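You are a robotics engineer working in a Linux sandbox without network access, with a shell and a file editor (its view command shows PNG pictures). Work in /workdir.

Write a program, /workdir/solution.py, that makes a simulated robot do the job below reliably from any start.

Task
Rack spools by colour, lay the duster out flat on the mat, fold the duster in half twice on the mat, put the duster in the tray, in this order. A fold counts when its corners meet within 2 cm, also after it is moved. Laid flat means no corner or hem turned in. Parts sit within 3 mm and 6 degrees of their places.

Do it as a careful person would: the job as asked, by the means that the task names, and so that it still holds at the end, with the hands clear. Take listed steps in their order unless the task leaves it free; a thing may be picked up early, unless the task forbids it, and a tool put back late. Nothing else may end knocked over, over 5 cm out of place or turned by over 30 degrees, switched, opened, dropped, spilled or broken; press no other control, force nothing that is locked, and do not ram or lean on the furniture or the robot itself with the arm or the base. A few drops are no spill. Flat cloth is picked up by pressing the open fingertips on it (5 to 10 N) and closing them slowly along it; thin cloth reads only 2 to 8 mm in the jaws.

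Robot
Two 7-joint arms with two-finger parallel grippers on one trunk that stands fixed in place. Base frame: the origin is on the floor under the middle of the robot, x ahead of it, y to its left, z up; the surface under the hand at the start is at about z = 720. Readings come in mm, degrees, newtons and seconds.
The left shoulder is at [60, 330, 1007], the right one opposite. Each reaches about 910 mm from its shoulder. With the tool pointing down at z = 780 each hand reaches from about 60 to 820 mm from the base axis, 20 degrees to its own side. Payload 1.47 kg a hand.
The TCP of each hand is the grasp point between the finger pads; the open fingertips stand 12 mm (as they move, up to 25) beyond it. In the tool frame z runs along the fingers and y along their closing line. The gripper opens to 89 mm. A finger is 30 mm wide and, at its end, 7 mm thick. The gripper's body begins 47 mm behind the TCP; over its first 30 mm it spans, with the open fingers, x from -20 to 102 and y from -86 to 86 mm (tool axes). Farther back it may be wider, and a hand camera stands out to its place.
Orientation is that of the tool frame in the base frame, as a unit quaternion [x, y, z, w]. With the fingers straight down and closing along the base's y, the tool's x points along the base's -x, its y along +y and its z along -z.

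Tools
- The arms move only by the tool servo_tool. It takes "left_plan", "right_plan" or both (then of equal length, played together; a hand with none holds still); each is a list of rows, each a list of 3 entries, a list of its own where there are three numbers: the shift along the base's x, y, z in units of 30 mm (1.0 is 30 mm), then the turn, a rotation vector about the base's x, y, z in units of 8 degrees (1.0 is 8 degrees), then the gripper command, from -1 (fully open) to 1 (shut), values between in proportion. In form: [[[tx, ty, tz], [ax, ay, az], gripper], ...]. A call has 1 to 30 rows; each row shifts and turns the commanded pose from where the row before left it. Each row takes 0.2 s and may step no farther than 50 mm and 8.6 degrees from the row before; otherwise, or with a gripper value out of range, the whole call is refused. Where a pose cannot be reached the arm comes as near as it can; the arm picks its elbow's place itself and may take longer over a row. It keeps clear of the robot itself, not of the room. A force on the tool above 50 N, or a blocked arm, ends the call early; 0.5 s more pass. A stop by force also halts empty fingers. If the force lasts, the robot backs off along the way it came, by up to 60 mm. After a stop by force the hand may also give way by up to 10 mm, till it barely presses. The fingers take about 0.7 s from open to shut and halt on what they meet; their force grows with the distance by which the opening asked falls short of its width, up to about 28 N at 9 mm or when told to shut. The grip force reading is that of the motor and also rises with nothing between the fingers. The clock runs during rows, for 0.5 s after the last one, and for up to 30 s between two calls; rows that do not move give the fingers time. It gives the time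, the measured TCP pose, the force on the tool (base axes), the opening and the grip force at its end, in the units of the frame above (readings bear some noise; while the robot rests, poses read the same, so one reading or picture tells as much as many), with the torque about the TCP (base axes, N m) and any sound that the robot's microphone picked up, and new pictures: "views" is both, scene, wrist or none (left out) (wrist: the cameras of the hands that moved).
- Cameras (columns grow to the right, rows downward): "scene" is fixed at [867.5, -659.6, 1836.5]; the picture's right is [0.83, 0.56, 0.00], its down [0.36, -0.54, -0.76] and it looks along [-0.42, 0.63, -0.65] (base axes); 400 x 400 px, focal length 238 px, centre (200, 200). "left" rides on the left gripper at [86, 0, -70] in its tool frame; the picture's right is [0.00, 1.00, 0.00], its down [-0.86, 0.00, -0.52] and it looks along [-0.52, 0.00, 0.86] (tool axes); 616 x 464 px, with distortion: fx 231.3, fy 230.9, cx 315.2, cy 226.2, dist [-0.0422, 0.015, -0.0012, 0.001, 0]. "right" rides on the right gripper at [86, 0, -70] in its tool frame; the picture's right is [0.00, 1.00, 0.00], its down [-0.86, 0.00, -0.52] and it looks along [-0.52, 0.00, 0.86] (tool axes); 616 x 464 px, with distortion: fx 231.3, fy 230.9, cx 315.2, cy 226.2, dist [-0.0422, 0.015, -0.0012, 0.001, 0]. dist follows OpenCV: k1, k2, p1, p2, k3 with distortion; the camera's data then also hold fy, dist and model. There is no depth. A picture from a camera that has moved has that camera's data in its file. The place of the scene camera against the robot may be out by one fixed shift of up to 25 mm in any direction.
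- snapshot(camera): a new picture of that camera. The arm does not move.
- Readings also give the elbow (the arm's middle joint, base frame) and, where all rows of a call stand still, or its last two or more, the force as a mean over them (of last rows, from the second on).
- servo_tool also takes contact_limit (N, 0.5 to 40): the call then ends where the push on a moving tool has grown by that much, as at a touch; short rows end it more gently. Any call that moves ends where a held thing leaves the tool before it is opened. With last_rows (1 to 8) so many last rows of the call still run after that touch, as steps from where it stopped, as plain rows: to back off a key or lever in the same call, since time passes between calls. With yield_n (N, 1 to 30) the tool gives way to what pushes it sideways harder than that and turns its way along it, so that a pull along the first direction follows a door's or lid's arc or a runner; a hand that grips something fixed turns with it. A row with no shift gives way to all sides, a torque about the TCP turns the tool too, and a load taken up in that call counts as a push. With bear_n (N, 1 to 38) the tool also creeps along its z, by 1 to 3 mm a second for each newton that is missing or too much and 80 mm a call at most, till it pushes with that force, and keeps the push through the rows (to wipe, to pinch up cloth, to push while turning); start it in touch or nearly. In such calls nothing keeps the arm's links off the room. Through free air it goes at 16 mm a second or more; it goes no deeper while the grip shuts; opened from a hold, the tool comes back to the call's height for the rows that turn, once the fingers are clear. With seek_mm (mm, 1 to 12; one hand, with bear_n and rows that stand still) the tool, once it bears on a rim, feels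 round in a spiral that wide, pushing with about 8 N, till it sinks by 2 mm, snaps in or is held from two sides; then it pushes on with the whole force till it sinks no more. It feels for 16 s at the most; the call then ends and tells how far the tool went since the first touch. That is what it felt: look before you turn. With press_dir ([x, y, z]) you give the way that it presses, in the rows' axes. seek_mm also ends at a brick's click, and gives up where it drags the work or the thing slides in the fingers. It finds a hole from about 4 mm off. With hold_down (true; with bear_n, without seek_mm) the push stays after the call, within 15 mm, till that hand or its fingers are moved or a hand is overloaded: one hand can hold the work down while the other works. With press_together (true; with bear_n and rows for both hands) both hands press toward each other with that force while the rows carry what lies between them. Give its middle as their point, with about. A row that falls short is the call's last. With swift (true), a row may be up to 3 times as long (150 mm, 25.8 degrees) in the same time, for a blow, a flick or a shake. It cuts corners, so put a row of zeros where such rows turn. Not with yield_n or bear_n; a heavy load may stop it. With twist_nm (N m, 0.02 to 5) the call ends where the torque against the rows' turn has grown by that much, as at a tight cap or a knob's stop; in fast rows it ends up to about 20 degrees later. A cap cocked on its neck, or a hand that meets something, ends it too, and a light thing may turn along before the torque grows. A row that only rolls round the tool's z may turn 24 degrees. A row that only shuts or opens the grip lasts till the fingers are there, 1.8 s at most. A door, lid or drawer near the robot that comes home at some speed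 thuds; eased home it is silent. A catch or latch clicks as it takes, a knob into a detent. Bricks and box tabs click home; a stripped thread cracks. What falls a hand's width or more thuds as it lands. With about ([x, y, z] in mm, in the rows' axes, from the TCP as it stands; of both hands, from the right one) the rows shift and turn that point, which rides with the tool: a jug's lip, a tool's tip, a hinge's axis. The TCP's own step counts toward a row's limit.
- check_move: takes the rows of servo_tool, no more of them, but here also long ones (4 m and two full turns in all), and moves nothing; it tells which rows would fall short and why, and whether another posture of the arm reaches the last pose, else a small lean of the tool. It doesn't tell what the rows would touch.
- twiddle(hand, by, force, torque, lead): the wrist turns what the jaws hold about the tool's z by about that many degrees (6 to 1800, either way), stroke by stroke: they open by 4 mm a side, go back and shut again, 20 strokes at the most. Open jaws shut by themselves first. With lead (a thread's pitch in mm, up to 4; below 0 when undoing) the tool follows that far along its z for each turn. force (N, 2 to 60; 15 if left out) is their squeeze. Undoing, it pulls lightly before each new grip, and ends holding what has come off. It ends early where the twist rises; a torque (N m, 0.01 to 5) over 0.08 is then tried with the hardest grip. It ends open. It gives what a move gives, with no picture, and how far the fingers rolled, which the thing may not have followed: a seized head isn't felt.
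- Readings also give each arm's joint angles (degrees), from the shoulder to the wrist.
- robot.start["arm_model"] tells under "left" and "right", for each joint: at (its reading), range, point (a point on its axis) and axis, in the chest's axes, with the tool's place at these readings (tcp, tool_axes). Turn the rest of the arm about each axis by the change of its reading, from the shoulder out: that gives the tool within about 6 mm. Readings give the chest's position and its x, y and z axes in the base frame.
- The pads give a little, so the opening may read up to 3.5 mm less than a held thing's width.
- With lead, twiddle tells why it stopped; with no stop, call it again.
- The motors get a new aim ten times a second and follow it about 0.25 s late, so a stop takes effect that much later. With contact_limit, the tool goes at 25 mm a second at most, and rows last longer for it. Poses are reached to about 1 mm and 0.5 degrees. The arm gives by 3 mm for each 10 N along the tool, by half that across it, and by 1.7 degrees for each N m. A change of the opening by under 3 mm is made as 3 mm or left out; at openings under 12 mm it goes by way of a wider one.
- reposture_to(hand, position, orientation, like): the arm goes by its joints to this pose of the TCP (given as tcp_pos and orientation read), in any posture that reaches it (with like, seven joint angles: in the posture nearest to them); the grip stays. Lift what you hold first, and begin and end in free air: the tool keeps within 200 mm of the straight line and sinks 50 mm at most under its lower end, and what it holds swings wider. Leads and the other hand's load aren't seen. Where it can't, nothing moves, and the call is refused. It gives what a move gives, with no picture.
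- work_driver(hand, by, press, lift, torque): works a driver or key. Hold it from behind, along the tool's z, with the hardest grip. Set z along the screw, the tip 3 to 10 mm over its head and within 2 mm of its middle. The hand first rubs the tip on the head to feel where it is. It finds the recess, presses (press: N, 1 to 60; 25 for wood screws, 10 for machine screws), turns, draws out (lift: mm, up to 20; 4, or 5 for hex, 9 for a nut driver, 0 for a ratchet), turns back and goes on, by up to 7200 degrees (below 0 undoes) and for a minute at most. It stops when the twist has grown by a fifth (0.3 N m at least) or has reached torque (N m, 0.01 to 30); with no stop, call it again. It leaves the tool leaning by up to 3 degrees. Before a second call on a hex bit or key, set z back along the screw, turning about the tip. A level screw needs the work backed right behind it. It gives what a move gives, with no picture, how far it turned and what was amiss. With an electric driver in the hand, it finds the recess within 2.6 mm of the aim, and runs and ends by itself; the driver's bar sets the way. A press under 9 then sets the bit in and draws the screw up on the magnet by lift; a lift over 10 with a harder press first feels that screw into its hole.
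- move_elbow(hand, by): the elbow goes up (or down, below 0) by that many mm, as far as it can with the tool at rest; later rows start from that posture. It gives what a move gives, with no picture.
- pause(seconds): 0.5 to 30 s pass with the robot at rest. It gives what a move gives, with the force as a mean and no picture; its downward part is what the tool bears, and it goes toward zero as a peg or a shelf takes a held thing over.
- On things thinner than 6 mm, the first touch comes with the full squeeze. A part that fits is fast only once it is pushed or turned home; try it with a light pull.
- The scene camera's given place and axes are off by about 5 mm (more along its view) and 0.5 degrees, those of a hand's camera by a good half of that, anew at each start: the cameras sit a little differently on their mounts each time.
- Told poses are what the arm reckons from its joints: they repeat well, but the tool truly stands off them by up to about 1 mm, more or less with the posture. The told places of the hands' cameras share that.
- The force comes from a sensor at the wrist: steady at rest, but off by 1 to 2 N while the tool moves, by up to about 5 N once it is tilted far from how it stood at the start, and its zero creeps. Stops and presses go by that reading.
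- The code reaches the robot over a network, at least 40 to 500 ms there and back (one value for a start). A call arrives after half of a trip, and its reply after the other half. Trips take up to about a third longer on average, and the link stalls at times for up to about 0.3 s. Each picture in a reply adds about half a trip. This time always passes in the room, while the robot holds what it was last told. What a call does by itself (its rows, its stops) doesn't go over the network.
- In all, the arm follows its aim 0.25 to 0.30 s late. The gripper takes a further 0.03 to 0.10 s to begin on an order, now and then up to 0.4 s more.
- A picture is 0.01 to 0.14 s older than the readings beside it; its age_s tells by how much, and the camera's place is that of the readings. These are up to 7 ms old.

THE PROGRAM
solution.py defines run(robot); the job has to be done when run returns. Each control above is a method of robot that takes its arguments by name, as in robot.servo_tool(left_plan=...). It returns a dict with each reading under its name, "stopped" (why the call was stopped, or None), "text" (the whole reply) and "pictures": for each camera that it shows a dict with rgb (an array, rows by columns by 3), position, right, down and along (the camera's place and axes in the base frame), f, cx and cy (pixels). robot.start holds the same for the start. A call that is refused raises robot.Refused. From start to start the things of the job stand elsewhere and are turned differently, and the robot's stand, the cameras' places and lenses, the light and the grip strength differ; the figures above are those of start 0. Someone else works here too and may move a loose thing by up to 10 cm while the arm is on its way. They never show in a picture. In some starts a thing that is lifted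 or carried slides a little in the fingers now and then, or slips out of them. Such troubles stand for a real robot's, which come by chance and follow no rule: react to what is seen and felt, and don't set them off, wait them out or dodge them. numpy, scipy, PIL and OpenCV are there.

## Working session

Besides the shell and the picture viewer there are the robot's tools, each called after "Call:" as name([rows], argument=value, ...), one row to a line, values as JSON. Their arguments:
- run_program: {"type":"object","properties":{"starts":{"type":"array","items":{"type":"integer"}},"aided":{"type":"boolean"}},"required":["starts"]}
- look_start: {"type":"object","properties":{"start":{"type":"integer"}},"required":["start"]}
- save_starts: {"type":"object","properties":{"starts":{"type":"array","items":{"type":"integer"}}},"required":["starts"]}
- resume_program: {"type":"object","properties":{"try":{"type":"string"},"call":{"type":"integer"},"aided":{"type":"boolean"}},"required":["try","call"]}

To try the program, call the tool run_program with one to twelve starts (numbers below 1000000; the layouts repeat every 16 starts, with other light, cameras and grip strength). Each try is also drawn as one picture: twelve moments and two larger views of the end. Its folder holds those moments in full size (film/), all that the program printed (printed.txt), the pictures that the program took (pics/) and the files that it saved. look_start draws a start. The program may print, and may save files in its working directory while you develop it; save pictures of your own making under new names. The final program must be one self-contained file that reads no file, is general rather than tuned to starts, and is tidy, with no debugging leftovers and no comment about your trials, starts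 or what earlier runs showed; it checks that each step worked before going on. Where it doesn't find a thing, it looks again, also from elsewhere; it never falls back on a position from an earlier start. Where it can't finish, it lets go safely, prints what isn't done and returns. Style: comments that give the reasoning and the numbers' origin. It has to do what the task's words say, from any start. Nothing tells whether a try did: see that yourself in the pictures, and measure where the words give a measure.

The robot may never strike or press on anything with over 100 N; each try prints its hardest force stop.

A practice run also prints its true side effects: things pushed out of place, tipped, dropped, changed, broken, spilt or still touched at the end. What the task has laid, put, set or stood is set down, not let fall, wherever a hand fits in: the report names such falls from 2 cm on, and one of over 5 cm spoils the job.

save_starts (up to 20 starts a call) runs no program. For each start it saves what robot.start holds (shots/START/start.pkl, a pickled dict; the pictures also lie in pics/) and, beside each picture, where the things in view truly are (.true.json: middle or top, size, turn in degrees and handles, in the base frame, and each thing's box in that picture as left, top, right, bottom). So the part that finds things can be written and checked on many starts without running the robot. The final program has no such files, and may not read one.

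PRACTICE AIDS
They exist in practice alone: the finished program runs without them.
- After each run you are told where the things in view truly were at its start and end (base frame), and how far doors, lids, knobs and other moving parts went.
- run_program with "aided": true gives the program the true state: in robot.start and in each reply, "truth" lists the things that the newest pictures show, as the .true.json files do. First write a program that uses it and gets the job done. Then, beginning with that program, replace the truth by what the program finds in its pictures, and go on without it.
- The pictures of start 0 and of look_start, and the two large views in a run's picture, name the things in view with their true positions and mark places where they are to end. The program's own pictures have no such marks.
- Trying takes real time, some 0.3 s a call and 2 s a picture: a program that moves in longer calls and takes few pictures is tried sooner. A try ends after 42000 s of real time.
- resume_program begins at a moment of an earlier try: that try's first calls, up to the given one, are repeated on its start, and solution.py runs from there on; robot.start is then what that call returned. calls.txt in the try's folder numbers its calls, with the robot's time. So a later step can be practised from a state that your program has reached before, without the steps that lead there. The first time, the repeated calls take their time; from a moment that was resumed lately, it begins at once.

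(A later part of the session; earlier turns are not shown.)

View /workdir/dev/v/a.png

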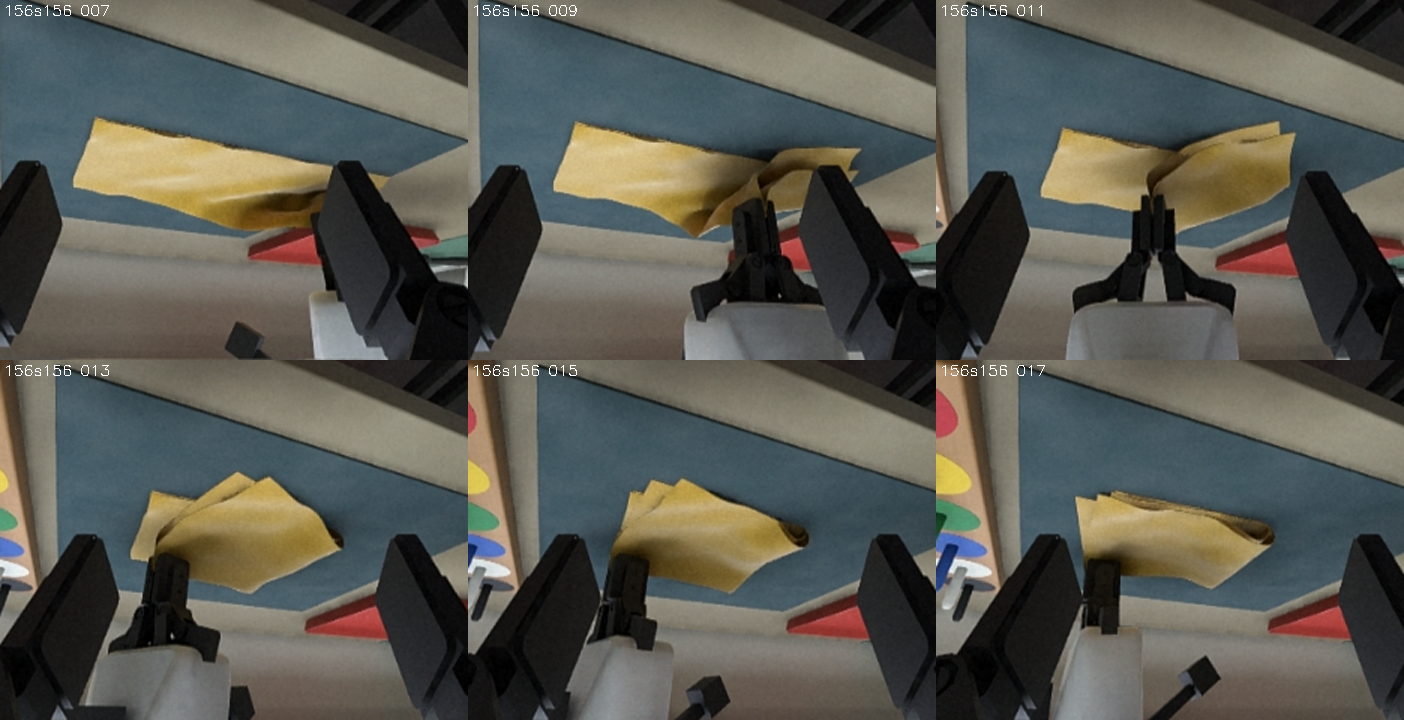

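```bash
cd /workdir && cat src/c_cloth.py
```

```text
# The duster's hems, long and short, as the cameras see them when it lies flat.
HEMS = np.array([291.0, 273.0])

Stroke = namedtuple("Stroke", "start end yaw slant skim", defaults=(V(0, 0), V(0, 0)))


class Duster:
    def __init__(self, arms, mat):
        self.arms, self.mat = arms, V(*mat[:2])
        self.tray, self.hems = None, HEMS
        self.folded, self.relay, self.bias = False, False, True

    def held(self, h):
        return self.arms.asked[h] == 0 and 1.75 < self.arms.gap(h) < 14

    def rise(self, *hands):
        arms = self.arms
        low = [h for h in hands if arms.pos(h)[2] < 825]
        if low:
            arms.move({h: dict(z=835, lean=lean_for(h, V(*arms.pos(h)[:2], 835), base=arms.yaw_lean(h)[1], limit=638)) for h in low})

    def survey(self, tag=""):
        self.rise(L, R)
        views = []
        for x, z, yaw in ((-55, 1070, 25), (60, 1020, 155)):
            views += look_from(self.arms, {h: (*(self.mat + V(x, 26 + 155 * SIDE[h])), z, yaw * SIDE[h]) for h in HANDS})
        o = Outline(views, self.mat)
        say_cloth("LOOK " + tag, o)  # dev
        return o

    def pinch_aim(self, h, xy, z, yaw, w):
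        """Both fingertips must bear, so the hand leans only square to their closing line: to reach, or to lift its camera off the rack."""
        lean = lean_for(h, V(*xy, 750), along=direction(yaw), limit=634)
        leans = [lean - direction(yaw) * more for more in (0, 10, 20)]
        return tips_at(xy, z, yaw, next((a for a in leans if self.arms.room(**tips_at(xy, MAT_Z, yaw, a, w)) > 8), lean), w)

    def can_pinch(self, h, xy, yaw, w):
        """Within reach, with room for the hand and no finger on the tray's rim."""
        aim = self.pinch_aim(h, xy, MAT_Z, yaw, w)
        fingers = from_tray(self.tray, [xy + direction(yaw) * a + direction(yaw + 90) * b for a in (-15, 15) for b in (-w / 2 - 8, 0, w / 2 + 8)])
        return (yaw_room(h, yaw, xy) > 5 and -40 < aim["lean"] @ direction(yaw) < 19 and (fingers.max() < 102 or fingers.min() > 118)
                and self.arms.room(**aim) > 3 and all(stretch_of(h, aim["p"] + V(0, 0, up), aim["lean"]) < 644 for up in (0, 60)))

    def pinch_yaw(self, h, xy, best, w, slack=24):
        """The yaw nearest to the best one at which the hand can pinch here; None if there is none."""
        yaws = (wind(h, best + off, xy) for off in sorted(range(-slack, slack + 1, 12), key=abs))
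        return next((yaw for yaw in yaws if self.can_pinch(h, xy, yaw, w)), None)

    def nip(self, spots, w):
        """spots: hand -> (xy, yaw). Presses the open fingertips on the cloth and shuts them slowly. Gives the hands that caught none."""
        arms = self.arms
        def aims(height):
            return {h: self.pinch_aim(h, xy, MAT_Z + height, yaw, w) for h, (xy, yaw) in spots.items()}
        still = {h: {} for h in spots}
        if any(arms.pos(h)[2] > 800 for h in spots):
            arms.travel(aims(85))
        else:
            arms.move({h: dict(d=V(0, 0, 15)) for h in spots}, {h: dict(w=w) for h in spots}, may_stop=True)
        arms.move(aims(26))
        arms.move(aims(2), step=5, contact_limit=12, may_stop=True)
        for _ in range(3):
            arms.move(still | {"rows": 3}, bear_n=7)
            arms.move(still, {h: dict(w=min(arms.asked[h], 18)) for h in spots} | {"rows": 3}, {h: dict(w=0) for h in spots}, bear_n=7, may_stop=True)
            if all(arms.gap(h) < 14 for h in spots):
                break
        say(f"pinch w{w}", spots)  # dev
        return [h for h in spots if not self.held(h)]

    def pinch(self, h, xy, best_yaw, w, onward, slack=24):
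        """After a miss, tries again a little farther on and wider. Gives the yaw."""
        for k in range(3):
            spot, wide = xy + onward * k, min(w + 5 * k, 84)
            yaw = self.pinch_yaw(h, spot, best_yaw, wide, slack)
            if yaw is None:
                raise Trouble("the hand can't get at the duster")
            if not self.nip({h: (spot, yaw)}, wide):
                return yaw
        raise Trouble("the fingers found no cloth")

    def carry(self, *legs, **options):
        hands = [h for h in HANDS if any(h in leg for leg in legs) and self.arms.asked[h] == 0]
        self.arms.move(*legs, **options)
        if any(self.arms.gap(h) < 0.8 for h in hands):
            raise Trouble("the duster slipped")

    def hold_at(self, h, xy, height, yaw, w=0, swing=0):
        """The aim for the fingertips at this height over the mat, leaning only as far as the reach needs, with any swing that follows."""
        return tips_at(xy, MAT_Z + height, yaw, lean_for(h, V(*xy + swing, MAT_Z + height + 26)), w)

    def dip(self, h, more):
        """How far the lower fingertip of a leaning hand sinks as the jaws open by this much more."""
        return more / 2 * abs(self.arms.rot(h).as_matrix()[2, 1])

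    def let_go(self, *hands):
        self.arms.move({h: dict(w=40, d=V(0, 0, self.dip(h, 40))) for h in hands} | {"rows": 3}, {h: {} for h in hands},
                       {h: dict(d=V(0, 0, 40 * (self.arms.pos(h)[2] < 900))) for h in hands} | {"step": 15}, may_stop=True)
        self.rise(*hands)

    @staticmethod
    def arc(length):
        """(run, height) points that lay a hanging length down so that its end trails and nothing piles up."""
        return [(length * (np.sin(a) + 0.06 * a), 5 + length * np.cos(a) * (1 - 0.25 * np.sin(2 * a))) for a in np.radians(np.arange(0, 91, 15))]

    def tauten(self, most, back, force=2.5):
        """Draws the hands apart, to the given span at most, until the cloth pulls; then gives some slack again. Gives the taut span."""
        arms = self.arms
        apart = (arms.tips(L) - arms.tips(R)) * [1, 1, 0]
        u, more = unit(apart), max(most - norm(apart), 20)
        self.carry({h: dict(d=u * SIDE[h] * more / 2) for h in HANDS} | {"step": 2.5}, contact_limit=force, may_stop=True)
        say("taut", HANDS)  # dev
        self.carry({h: dict(d=-u * SIDE[h] * back / 2) for h in HANDS})
        return norm((arms.tips(L) - arms.tips(R))[:2]) + back

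    def glance(self, h, tag=""):
        """The outline as one hand sees it while the other keeps hold."""
        self.rise(h)
        o = Outline(look_from(self.arms, {h: (*(self.mat + V(-70, 70 * SIDE[h])), 1030, 0)}), self.mat)
        say_cloth(tag, o)  # dev
        return o

    def drag(self, strokes):
        """strokes: hand -> Stroke. Shut fingertips press lightly and take the top layer along; they slip once it is taut."""
        arms = self.arms

        def aim(h, height):
            s = strokes[h]
            farthest = max((s.start - s.slant * 25, s.end + s.skim), key=lambda q: norm(q - SHOULDER[h][:2]))
            lean = lean_for(h, V(*farthest, 750), limit=630)
            edge = direction(s.yaw) * np.clip(2 * lean @ direction(s.yaw), -13, 13)
            return tips_at(s.start + edge - s.slant * min(height, 25), MAT_Z + height, s.yaw, lean, 0)
        still = {h: {} for h in strokes}
        arms.travel({h: aim(h, 90) for h in strokes})
        arms.move({h: aim(h, 25) for h in strokes})
        arms.move({h: aim(h, 2) for h in strokes}, step=5, contact_limit=12, may_stop=True)
        arms.move(still | {"rows": 3}, bear_n=3)
        arms.move({h: dict(d=V(*(s.end - s.start), 0)) for h, s in strokes.items()}, step=5, bear_n=3, contact_limit=15, may_stop=True)
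        say("drag", strokes)  # dev
        if any(norm(s.skim) for s in strokes.values()):
            arms.move({h: dict(d=V(0, 0, 4)) for h in strokes}, still, {h: dict(d=V(*s.skim, 0)) for h, s in strokes.items()}, still,
                      {h: dict(d=V(0, 0, -3)) for h in strokes}, step=5, may_stop=True)
            arms.move(still | {"rows": 4}, bear_n=7)
        arms.move({h: dict(d=V(0, 0, 90)) for h in strokes})

    def park(self, h):
        self.rise(h)
        p = V(self.mat[0] - 120, SIDE[h] * max(SIDE[h] * self.mat[1] + 400, 250), 1000)
        self.arms.travel({h: dict(p=p, yaw=90 * SIDE[h], lean=(0, 0), w=OPEN)})
        self.arms.tidy(h)

    def search(self):
        """Finds the duster anywhere on the bench, and gives its outline from straight above."""
        self.park(R)
        self.rise(L)
        try:
            self.tray = find_tray(self.arms, self.mat)
        except Trouble:
            if self.tray is None:
                raise
        for place in ((-60, 180), (-60, -50), (-60, 400), (80, 120)):
            try:
                o = Outline([look_down(self.arms, self.mat + place, 1100)], self.mat, TABLE_Z + 2)
                for back, z in ((0, 930), (40, 1030), (80, 1110))[int(o.area > 30000):]:
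                    o = Outline([look_down(self.arms, o.centre - V(0, back), z)], self.mat, TABLE_Z + 2)
                    if o.whole:
                        break
                say_cloth("found", o)  # dev
                return o
            except Trouble:
                pass
        raise Trouble("the duster is not in sight")

    def corner_yaw(self, tip, inward):
        """The left hand's yaw for a pinch that closes across this corner; None if it can't get there."""
        return self.pinch_yaw(L, tip + inward * 21, heading(inward), 50)

    def take_tip(self, h, tip, inward):
        self.pinch(h, tip + inward * 21, heading(inward), 40, inward * 6)

    def take_hold(self, o):
        """The left hand takes a corner or, where none lies free, the top layer. True if it is a corner."""
        def cost(c):
            wrong = o.area > 0.6 * HEMS.prod() and ((c - o.centre).prod() > 0) != self.bias
            return 100 * wrong + 500 * (self.corner_yaw(c, o.wedge(c, 26)[0]) is None)
        tip, inward = o.best_corner(cost)
        say(f"corner {tip.round()} out {heading(-inward):.0f}")  # dev
        if not self.folded and self.corner_yaw(tip, inward) is not None:
            self.take_tip(L, *self.draw_out(tip, inward))
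            return True
        tip = o.corners()[0]
        inward = unit(o.centre - tip)
        self.pinch(L, tip + inward * 50 if self.folded else o.centre, heading(inward), 56, inward * 8, 180)
        self.folded = False
        return False

    def draw_out(self, tip, inward):
        """Slides a corner clear of the heap, so that the pinch takes no other layer with it. Gives the corner anew."""
        end = tip - inward * 45
        if from_tray(self.tray, end) < 135 or not all(end - self.mat > (-215, -160)) or end[0] > self.mat[0] + 200:
            return tip, inward
        self.drag({L: Stroke(tip + inward * 14, end, self.corner_yaw(tip, inward))})
        o = Outline([look_down(self.arms, tip, 930)], self.mat, TABLE_Z + 2)
        tip = o.sharpen(max(o.rim, key=lambda c: -c @ inward - 0.3 * norm(c - end)))
        return tip, o.wedge(tip, 26)[0]

    def shake(self, hands, *ways):
        """Shakes out the folds that lock each other in the hanging cloth: quick jerks, then swings at its own pace of 0.8 s."""
        jerks, swings = (70, -140, 140, -140, 140, -140, 70), (70, -70, -70, 70) * 3
        steps = [way * s for way in ways for s in jerks] + [ways[0] * s for s in swings]
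        self.carry(*[{h: dict(d=V(*d, 0)) for h in hands} for d in steps], step=149, swift=True)
        self.carry({h: {} for h in hands} | {"rows": 8})

    def trail(self):
        """Hangs the duster from the left hand and trails it over the mat; gives the far tip, which then is a corner, and the way in."""
        arms, mat = self.arms, self.mat
        hang = V(470, mat[1] + 20)
        self.carry({L: dict(d=V(0, 0, 48)), "step": 20}, {L: self.hold_at(L, arms.tips(L)[:2] * 0.6 + hang * 0.4, 300, arms.yaw_lean(L)[0])},
                   {L: self.hold_at(L, hang, 430, 270, swing=V(70, -70))})
        self.shake([L], V(1, 0), V(0, 1))
        start = mat + V(-70, -100)
        self.carry({L: self.hold_at(L, start, 400, 270)}, *[{L: self.hold_at(L, start + V(0, run), height, 270)} for run, height in self.arc(350)], step=30)
        o = self.glance(R, "trail")
        held = arms.tips(L)[:2]
        tip = max(o.polygon, key=lambda c: norm(c - held) - 0.3 * max(o.wedge(c, 25)[1], 100))
        say(f"tip {tip.round()} angle {o.wedge(tip)[1]:.0f} length {norm(tip - held):.0f}")  # dev
        return tip, o.wedge(tip)[0]

    def double(self, o):
        """Takes two opposite corners, draws them apart and lays the duster down as a triangle; the right hand keeps hold."""
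        arms, mat = self.arms, self.mat
        tries, swapped, least = 2 * self.take_hold(o), False, 378

        def both(x, height, swing=0):
            return {h: self.hold_at(h, mat + V(x, 35 + SIDE[h] * (span - 25) / 2), height, 270 if h == L else -90, swing=swing) for h in HANDS}
        for _ in range(8):
            self.park(R)
            tip, inward = self.trail()
            if not tries or norm(tip - arms.tips(L)[:2]) < (205 if swapped else 300):
                self.let_go(L)
                self.park(R)
                self.take_tip(L, tip, inward)
                tries, swapped = 2, True
                continue
            self.pinch(R, tip + inward * 22, heading(-inward), 56, inward * 8)
            span = norm((arms.tips(L) - arms.tips(R))[:2]) + 10
            self.carry({h: dict(d=V(0, -SIDE[h] * 7, 40)) for h in HANDS} | {"step": 20}, both(min(520 - mat[0], 0), 250, V(60, 0)), step=30)
            for force in (2.5, 5):
                span = self.tauten(400, 25, force)
                say(f"span {span:.0f}")  # dev
                self.shake(HANDS, V(1, 0))
                if span > least:
                    self.bias = span > 383
                    far = min(80, 680 - mat[0])
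                    self.carry(both(far + 40, 260), *[both(far - run, height) for run, height in self.arc(195)], step=30)
                    return self.let_go(L)
            self.let_go(R)
            tries, swapped, least = tries - 1, False, least - 8
        raise Trouble("the duster stays bunched")

    def take_across(self, o, tip):
        """The left hand pinches the corner next to the right hand's, with its fingers closing along the diagonal."""
        diagonal = heading(tip - self.arms.tips(R)[:2]) + 138
        self.pinch(L, tip + o.wedge(tip)[0] * 29, diagonal - 90, 48, direction(diagonal) * 4)

    def take_apex(self):
        """Two corners lie at the triangle's apex: swings the upper one to the left, with the right hand giving way, and pinches it."""
        first = self.glance(L, "triangle")
        apex = first.rim[np.argmax(first.rim[:, 0])]
        hem = unit(apex - first.rim[np.argmax(first.rim[:, 1])])
        spot, clear = apex - hem * 70 - perp(hem) * 45, 0
        for k, run in enumerate((60, 40, 40)):
            start = spot + perp(hem) * clear
            self.carry({R: dict(d=V(*perp(hem) * (run - 25), 0), yaw=-58)}, step=10)
            self.drag({L: Stroke(start, start + perp(hem) * run, 180)})
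            o = self.glance(L, "drawn")
            tip = o.sharpen(o.rim[np.argmax(o.rim @ (perp(hem) + 0.5 * hem))])
< truncated lines 279-333 >
...70, -160), 168)
        return {h: Stroke(start, end, wind(h, heading(inward) + (90 if corner % 2 else -90), start), inward * under)}

    def bend_back(self, h, tip, inward):
        """Clamps a standing tip, peels its corner up and bends the tip the other way."""
        arms = self.arms
        turn = wrap(-90 * SIDE[h] - heading(inward))

        def at(run, height, part, w=0):
            xy, yaw = tip + inward * run, 180 * SIDE[h] - turn * (1 - part)
            lean = lean_for(h, V(*xy, MAT_Z + height + 26), direction(yaw), direction(heading(inward) + turn * part) * 68 * part, 634)
            return {h: tips_at(xy + direction(yaw) * np.clip(lean @ direction(yaw), -7, 7), MAT_Z + height, yaw, lean, w)}
        arms.travel(at(0, 85, 0, 36))
        arms.move(at(0, 25, 0, 36))
        arms.move(at(0, 3.2, 0, 36), at(0, 3.2, 0) | {"rows": 4}, {h: {}, "rows": 3}, step=8)
        say("clamp", [h])  # dev
        if arms.gap(h) > 0.6:
            peel = [at(120 * (1 - np.cos(np.radians(a))), 3 + 105 * np.sin(np.radians(a)), a / 90) for a in range(15, 91, 15)]
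            arms.move(*peel, {h: {}, "rows": 2}, *peel[-2::-1], at(-4, 14, 0), step=15, turn=6, may_stop=True)
        arms.move({h: dict(w=30)}, {h: {}}, {h: dict(d=V(0, 0, 90))}, may_stop=True)

    def smooth(self):
        """Works on the corners until the duster lies flat in the mat's middle. Gives its corners."""
        done, faults, bent, turned, under, rolled = [], [], [0] * 4, [0] * 4, {2}, 2
        for k in range(16):
            o = self.survey(f"smooth {k}")
            if o.area < 0.55 * HEMS.prod():
                break
            (q, gaps, dents), tips = o.frame(), o.tips()
            lifts, angles = V(*map(o.lift, tips)), [o.wedge(tip, 16)[1] for tip in tips]
            sides = np.linalg.norm(q - np.roll(q, -1, 0), axis=1)
            hems = HEMS if sides[0] + sides[2] > sides[1] + sides[3] else HEMS[::-1]
            home = self.mat + V(0, 160 - hems[1] / 2) + SQUARE * (hems / 2 + 2)
            off, skew = home.mean(0) - o.centre, norm(q[2] - q[0]) - norm(q[3] - q[1])
            placed = abs(q - self.mat).max() < 178 and q[:, 1].min() > self.mat[1] - 150
            lack = np.tile(hems, 2) - sides
            fault = max(dents.max(), gaps.max() - 2, lack.max() / 2, lifts.max() - 7, abs(skew) / 2.4)
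            say(f"sides {sides.round()} dent {dents.round()} gaps {gaps.round()} lifts {lifts.round()} angles {np.round(angles)} skew {skew:.0f} off {off.round()} fault {fault:.1f}")  # dev
            if placed and fault < np.clip(3.5 + 0.5 * k, 5, 8):
                self.hems = hems
                return q
            faults.append(fault)
            if k > 8 and min(faults[-6:]) > 0.8 * min(faults[:-6]):
                break
            axes = unit(V(np.sum(SQUARE * hems * tips), np.sum((SQUARE * hems)[:, ::-1] * (-1, 1) * tips)))
            axes = np.array([axes, perp(axes)])
            nearly = o.area > 0.92 * HEMS.prod()
            standing = [i for i in range(4) if nearly and lifts[i] + gaps[i] / 2 > 12 and lifts[i] > 7 and gaps[i] < 20 and bent[i] < 2]
            blunt = [i for i in range(4) if gaps[i] > 12 and (angles[i] > 150 or angles[i] > 118 and nearly)]
            if rolled is None and standing and fault < 20:
                i = max(standing, key=lambda i: lifts[i])
                bent[i] += 1
                say(f"pair bend{i}")  # dev
                self.bend_back(R if i < 2 else L, tips[i], -unit(SQUARE[i] @ axes))
            elif rolled is None and blunt:
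                rolled = i = blunt[k % len(blunt)]
                if turned[i] > 2:
                    break
                inward, on_top = -unit(SQUARE[i] @ axes), (gaps[i] > 25 or lifts[i] > 5) != turned[i] % 2
                under.add(i)
                turned[i] += 1
                say(f"pair {'sweep' if on_top else 'roll'}{i}")  # dev
                if on_top:
                    self.drag(self.stroke(i, tips[i], inward, -inward * min(1.6 * gaps[i], 100), min(0.7 * gaps[i], 45)))
                else:
                    self.drag(self.stroke(i, q[i] + inward * gaps[i], inward, inward * np.clip(2 * gaps[i] + 5, 32, 70), 25))
            else:
                moves = (np.maximum(hems / 2 + 4 - SQUARE * ((tips - tips.mean(0)) @ axes.T), 0) * SQUARE) @ axes
                need = np.linalg.norm(moves, axis=1) + 500 * (np.arange(4) == rolled)
                pair = max(((0, 2), (1, 3)), key=lambda p: need[list(p)].sum() * (0.5 if [p] == done[-1:] else 1))
                if (norm(off) > 45 or (not placed and fault < 8)) and rolled is None and set(done[-2:]) != {(0, 3), (1, 2)}:
                    pair, moves = next(p for p in ((0, 3), (1, 2))[::1 if off[0] < 0 else -1] if [p] != done[-1:]), home - tips
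                done.append(pair)
                say("pair " + "".join(f"{i}" + "un" * (i in under) for i in pair))  # dev
                depths = 10 - 7 * (gaps > 12) * (done.count(pair) % 2 == 0)
                first, second = (self.stroke(i, tips[i], o.wedge(tips[i], 26)[0], moves[i], depths[i], i in under) for i in pair)
                self.drag(first | second)
                rolled = None
        raise Trouble("the duster does not come flat")

    def sweep_off(self, h, way, below=0):
        """Lets go of a crease and slides off it, so that the fingers take no cloth up with them."""
        xy, yaw = self.arms.tips(h)[:2], self.arms.yaw_lean(h)[0]
        path = (0, 14), (16, 14), (23, 9), (27, 4), (27, 4), (27, 88)
        self.arms.move({h: dict(w=30)}, {h: {}}, *[{h: self.hold_at(h, xy + way * run, below + height, yaw, 30)} for run, height in path], step=12, may_stop=True)

    def take_middles(self, q):
        """Pinches the middles of the side hems. A miss may have dragged the hem, so that hand looks again."""
        missed, across = HANDS, perp(unit(q[1] - q[0] + q[2] - q[3]))
        for k in range(3):
            spots = {}
            for h in missed:
                if k:
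                    self.let_go(h)
                near, far = (self.glance(h, "missed").corners() if k else q)[[3, 2] if h == L else [0, 1]]
                xy = (near + far) / 2 - across * SIDE[h] * 14
                spots[h] = xy, wind(h, heading(across * SIDE[h]), xy)
            missed = self.nip(spots, round(self.hems[0] / 6) + 5 * k)
            if not missed:
                return
        raise Trouble("the fingers do not catch a hem")

    def fold_once(self, q):
        arms = self.arms
        self.take_middles(q)
        self.folded, self.relay = True, False
        half = self.hems[0] / 2 + 2.5
        span = norm((arms.tips(L) - arms.tips(R))[:2])
        aside = SHOULDER[L][1] - self.mat[1] - 33 + span / 2
        crease = np.clip(SHOULDER[L][0] + np.sqrt(max(750 ** 2 - aside ** 2, 0)) - self.mat[0], -10, 29)
        start = max(crease - half - 76, -222)

        def both(run, height):
            return {h: self.hold_at(h, self.mat + V(start + run, 33 + SIDE[h] * span / 2), height, 90 * SIDE[h]) for h in HANDS}
        self.carry({h: dict(d=V(0, 0, 50)) for h in HANDS}, {h: self.hold_at(h, arms.tips(h)[:2], half + 5, arms.yaw_lean(h)[0]) for h in HANDS},
                   both(0, half + 5), {h: {} for h in HANDS} | {"rows": 5}, step=20)
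        angles = np.radians(np.arange(15, 91, 15))
        self.carry(*[both((half - 23) * np.sin(a) + 25 * a, 8 + (half - 23) * np.cos(a)) for a in angles], both(crease - start, 8) | {"step": 15}, step=20)
        peek("fold 1 held")  # dev
        self.sweep_off(R, V(1, 0))
        o = self.glance(R, "fold 1")
        q = o.corners()
        near = o.rim[o.rim[:, 0] < o.rim[:, 0].min() + 95]
        (edge, right), left = near.min(0), near[:, 1].max()
        notch = max(np.linalg.norm(near - (edge, y), axis=1).min() for y in (right, left))
        depth = np.ptp(o.rim[abs(o.rim[:, 1] - right - 45) < 15, 0])
        say(f"width {left - right:.0f} depth {depth:.0f} right {notch:.0f}")  # dev
        if notch > 12 or abs(left - right - 6 - self.hems[1]) > 9 or abs(depth - 2 - half) > 8:
            raise Trouble("the first fold is askew")
        return q[0], q[3]

    def fold_again(self, right, left):
        arms = self.arms
        v = unit(left - right)
        u = -perp(v)
        grip, yaw = arms.tips(L)[:2], arms.yaw_lean(L)[0]
        radius = (grip - (left + right) / 2) @ v + VAR.get("r", 1.5)
        beyond = VAR.get("b", 0.5) - 0.25 * norm(lean_for(L, V(*grip - 2 * radius * v, MAT_Z + 34)))
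        say(f"* u {beyond:.1f}")  # dev
        turn = []
        for deg in range(15, 181, 15):
            c, s = direction(deg)
            xy = grip + v * radius * (c - 1) + u * (beyond * deg / 180 - radius * s * np.cos(np.radians(VAR.get("t", 25))))
            turn.append({L: self.hold_at(L, xy, 8 + radius * s * np.sin(np.radians(VAR.get("t", 25))), yaw + deg)})
        self.park(R)
        self.carry(*turn, step=20, turn=6)
        peek("packet turned")  # dev
        self.sweep_off(L, u, 2)
        o = Outline([look_down(arms, right + (u + v) * 70, 950)], self.mat, MAT_Z + 4)
        past = ((right - o.rim[np.linalg.norm(o.rim - o.corners()[0], axis=1) < 40]) @ np.c_[u, v]).max(0)
        say(f"* past {past.round()}")  # dev
        if norm(past.clip(0)) > 14:
            raise Trouble("the second fold is askew")
        return o.centre

    def packet(self, xy):
        """Looks at the twice folded duster about this spot."""
        self.rise(L)
        o = Outline([look_down(self.arms, xy, 950)], self.mat, MAT_Z + 4)
        if norm(o.centre - xy) > 45:
            o = Outline([look_down(self.arms, o.centre, 950)], self.mat, MAT_Z + 4)
        say_cloth(f"packet {o.area / (HEMS.prod() / 4):.2f}", o)  # dev
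        if not 0.86 < o.area / (HEMS.prod() / 4) < 1.14:
            raise Trouble("the duster is not folded in four")
        short, size = o.layers()
        over = size - self.hems[::-1] / 2
        tip = o.corners()[0]
        both = Outline(o.views + look_from(self.arms, {L: (*(tip + unit(o.centre - tip) * 130), 880, 225)}), self.mat, MAT_Z + 1.5)
        say(f"layers {short} over {over.round(1)} high {both.lift(tip):.0f}")  # dev
        return o, short, over, both.lift(tip)

    def press(self, h, xy, yaw, w, slide=(0, 0)):
        """Sets the fingertips on the packet, where they go on pressing until the hand rises. Does nothing where they find no room."""
        if self.can_pinch(h, xy, yaw, w):
            self.arms.travel({h: self.pinch_aim(h, xy, MAT_Z + 85, yaw, w)})
            self.arms.move({h: self.pinch_aim(h, xy, MAT_Z + 10, yaw, w)}, step=10)
            self.arms.move({h: {}, "rows": 8}, {h: dict(d=V(*slide, 0))}, step=2, bear_n=6, hold_down=True)

    def even(self, o, short):
        """Strokes the packet's top layer out to the corners below it, and irons its tip."""
        q = o.corners()
        u, v = unit(q[1] - q[0]), unit(q[3] - q[0])
        shift = -(short[0] + 2) * v - short[1] * u
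        start = q[0] - shift + (u + v) * 24
        self.drag({L: Stroke(start, start + shift, wind(L, heading(u + v) + 90, start), skim=-(u + v) * 18)})

    def carry_to_tray(self, o):
        """Gives where the packet then lies."""
        arms, q = self.arms, o.corners()
        way, axes = unit(q[2] - q[0]), np.array([direction(self.tray[2]), direction(self.tray[2] + 90)])
        spot = q[2] - way * 5
        arms.travel({L: self.hold_at(L, spot + way * 20, 150, wind(L, heading(-way), spot), 50)})
        u, v = unit(q[1] - q[0]), unit(q[3] - q[0])
        self.press(R, q[0] + u * 52 + v * 22, wind(R, heading(v), q[0]), 56, -v * 7)
        yaw = self.pinch(L, spot, heading(-way), 50, -way * 3, 12)
        self.rise(R)
        peek('packet pinched')  # dev
        route = [(self.tray[:2] + V(x, y) @ axes, height, roll) for x, y, height, roll in ((-30, -130, 40, 35), (15, 30, 40, 35), (25, 76, 16, 14), (66, 62, 5, 0))]
        route = [(spot + way * 25, 35, 10)] + [stop for stop in route[:2] if stop[0][1] > spot[1] + 30] + route[2:]
        try:
            self.carry(*[{L: tips_at(xy, MAT_Z + height, yaw, lean_for(L, V(*xy, 750 + height), base=perp(way) * roll, limit=634), 0)}
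                         for xy, height, roll in route], step=10)
        except Trouble:
            xy = arms.tips(L)[:2] - way * 80
            self.let_go(L)
            return xy
        peek('packet carried')  # dev
        self.let_go(L)
        peek('packet released')  # dev
        self.press(L, route[-1][0] - way * 10, yaw, 0)
        return self.tray[:2]

    def stow(self, xy):
        strokes = 2
        for _ in range(7):
            self.rise(L)
            self.park(R)
            self.tray = find_tray(self.arms, self.mat)
            o, short, over, high = self.packet(xy)
            xy, stowed = o.centre, from_tray(self.tray, o.rim).max() < 108
            say(f"stowed {stowed}")  # dev
            if norm(short) > 9 and strokes and not stowed:
                strokes -= 1
                self.even(o, short)
            elif norm([*short, high]) > 18 or not -3 < over[0] < 9 or over[1] > 11.5:
                raise Trouble("the corners do not meet")
            elif stowed:
                return
            else:
                xy, strokes = self.carry_to_tray(o), 2
        raise Trouble("the duster does not go into the tray")

    def put_aside(self):
        """After trouble: lowers what the hands still hold onto the mat, lets go, and brings both hands up."""
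        arms = self.arms
        high = [h for h in HANDS if arms.asked[h] == 0 and arms.gap(h) > 0.8 and arms.tips(h)[2] > MAT_Z + 25]
        low = [h for h in HANDS if arms.pos(h)[2] < 825 or arms.asked[h] == 0]
        with suppress(Trouble):
            if high:
                arms.move({h: self.hold_at(h, self.mat + V(-50, 20 + 120 * SIDE[h]), 15, arms.yaw_lean(h)[0]) for h in high}, step=20, may_stop=True)
        with suppress(Trouble):
            if low:
                self.let_go(*low)
        arms.withdraw()
        for h in (L, R, L):
            with suppress(Trouble):
                self.park(h)

    def fold_and_stow(self, attempts=10):
        """True once the duster is seen folded in the tray. After any trouble it starts anew from how the duster then lies."""
        for attempt in range(attempts):
            try:
                o = self.search()
                relay, self.relay = self.relay and o.area > 0.8 * HEMS.prod(), False
                if relay:
                    say("* relay")  # dev
                    self.take_far_corners(o)
                else:
                    self.double(o)
                    self.take_apex()
                    self.relay = self.bias
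                self.spread()
                q = self.smooth()
                say("FLAT")  # dev
                self.stow(self.fold_again(*self.fold_once(q)))
                return True
            except Trouble as trouble:
                say("TROUBLE " + str(trouble), HANDS)  # dev
                self.put_aside()
        return False
```

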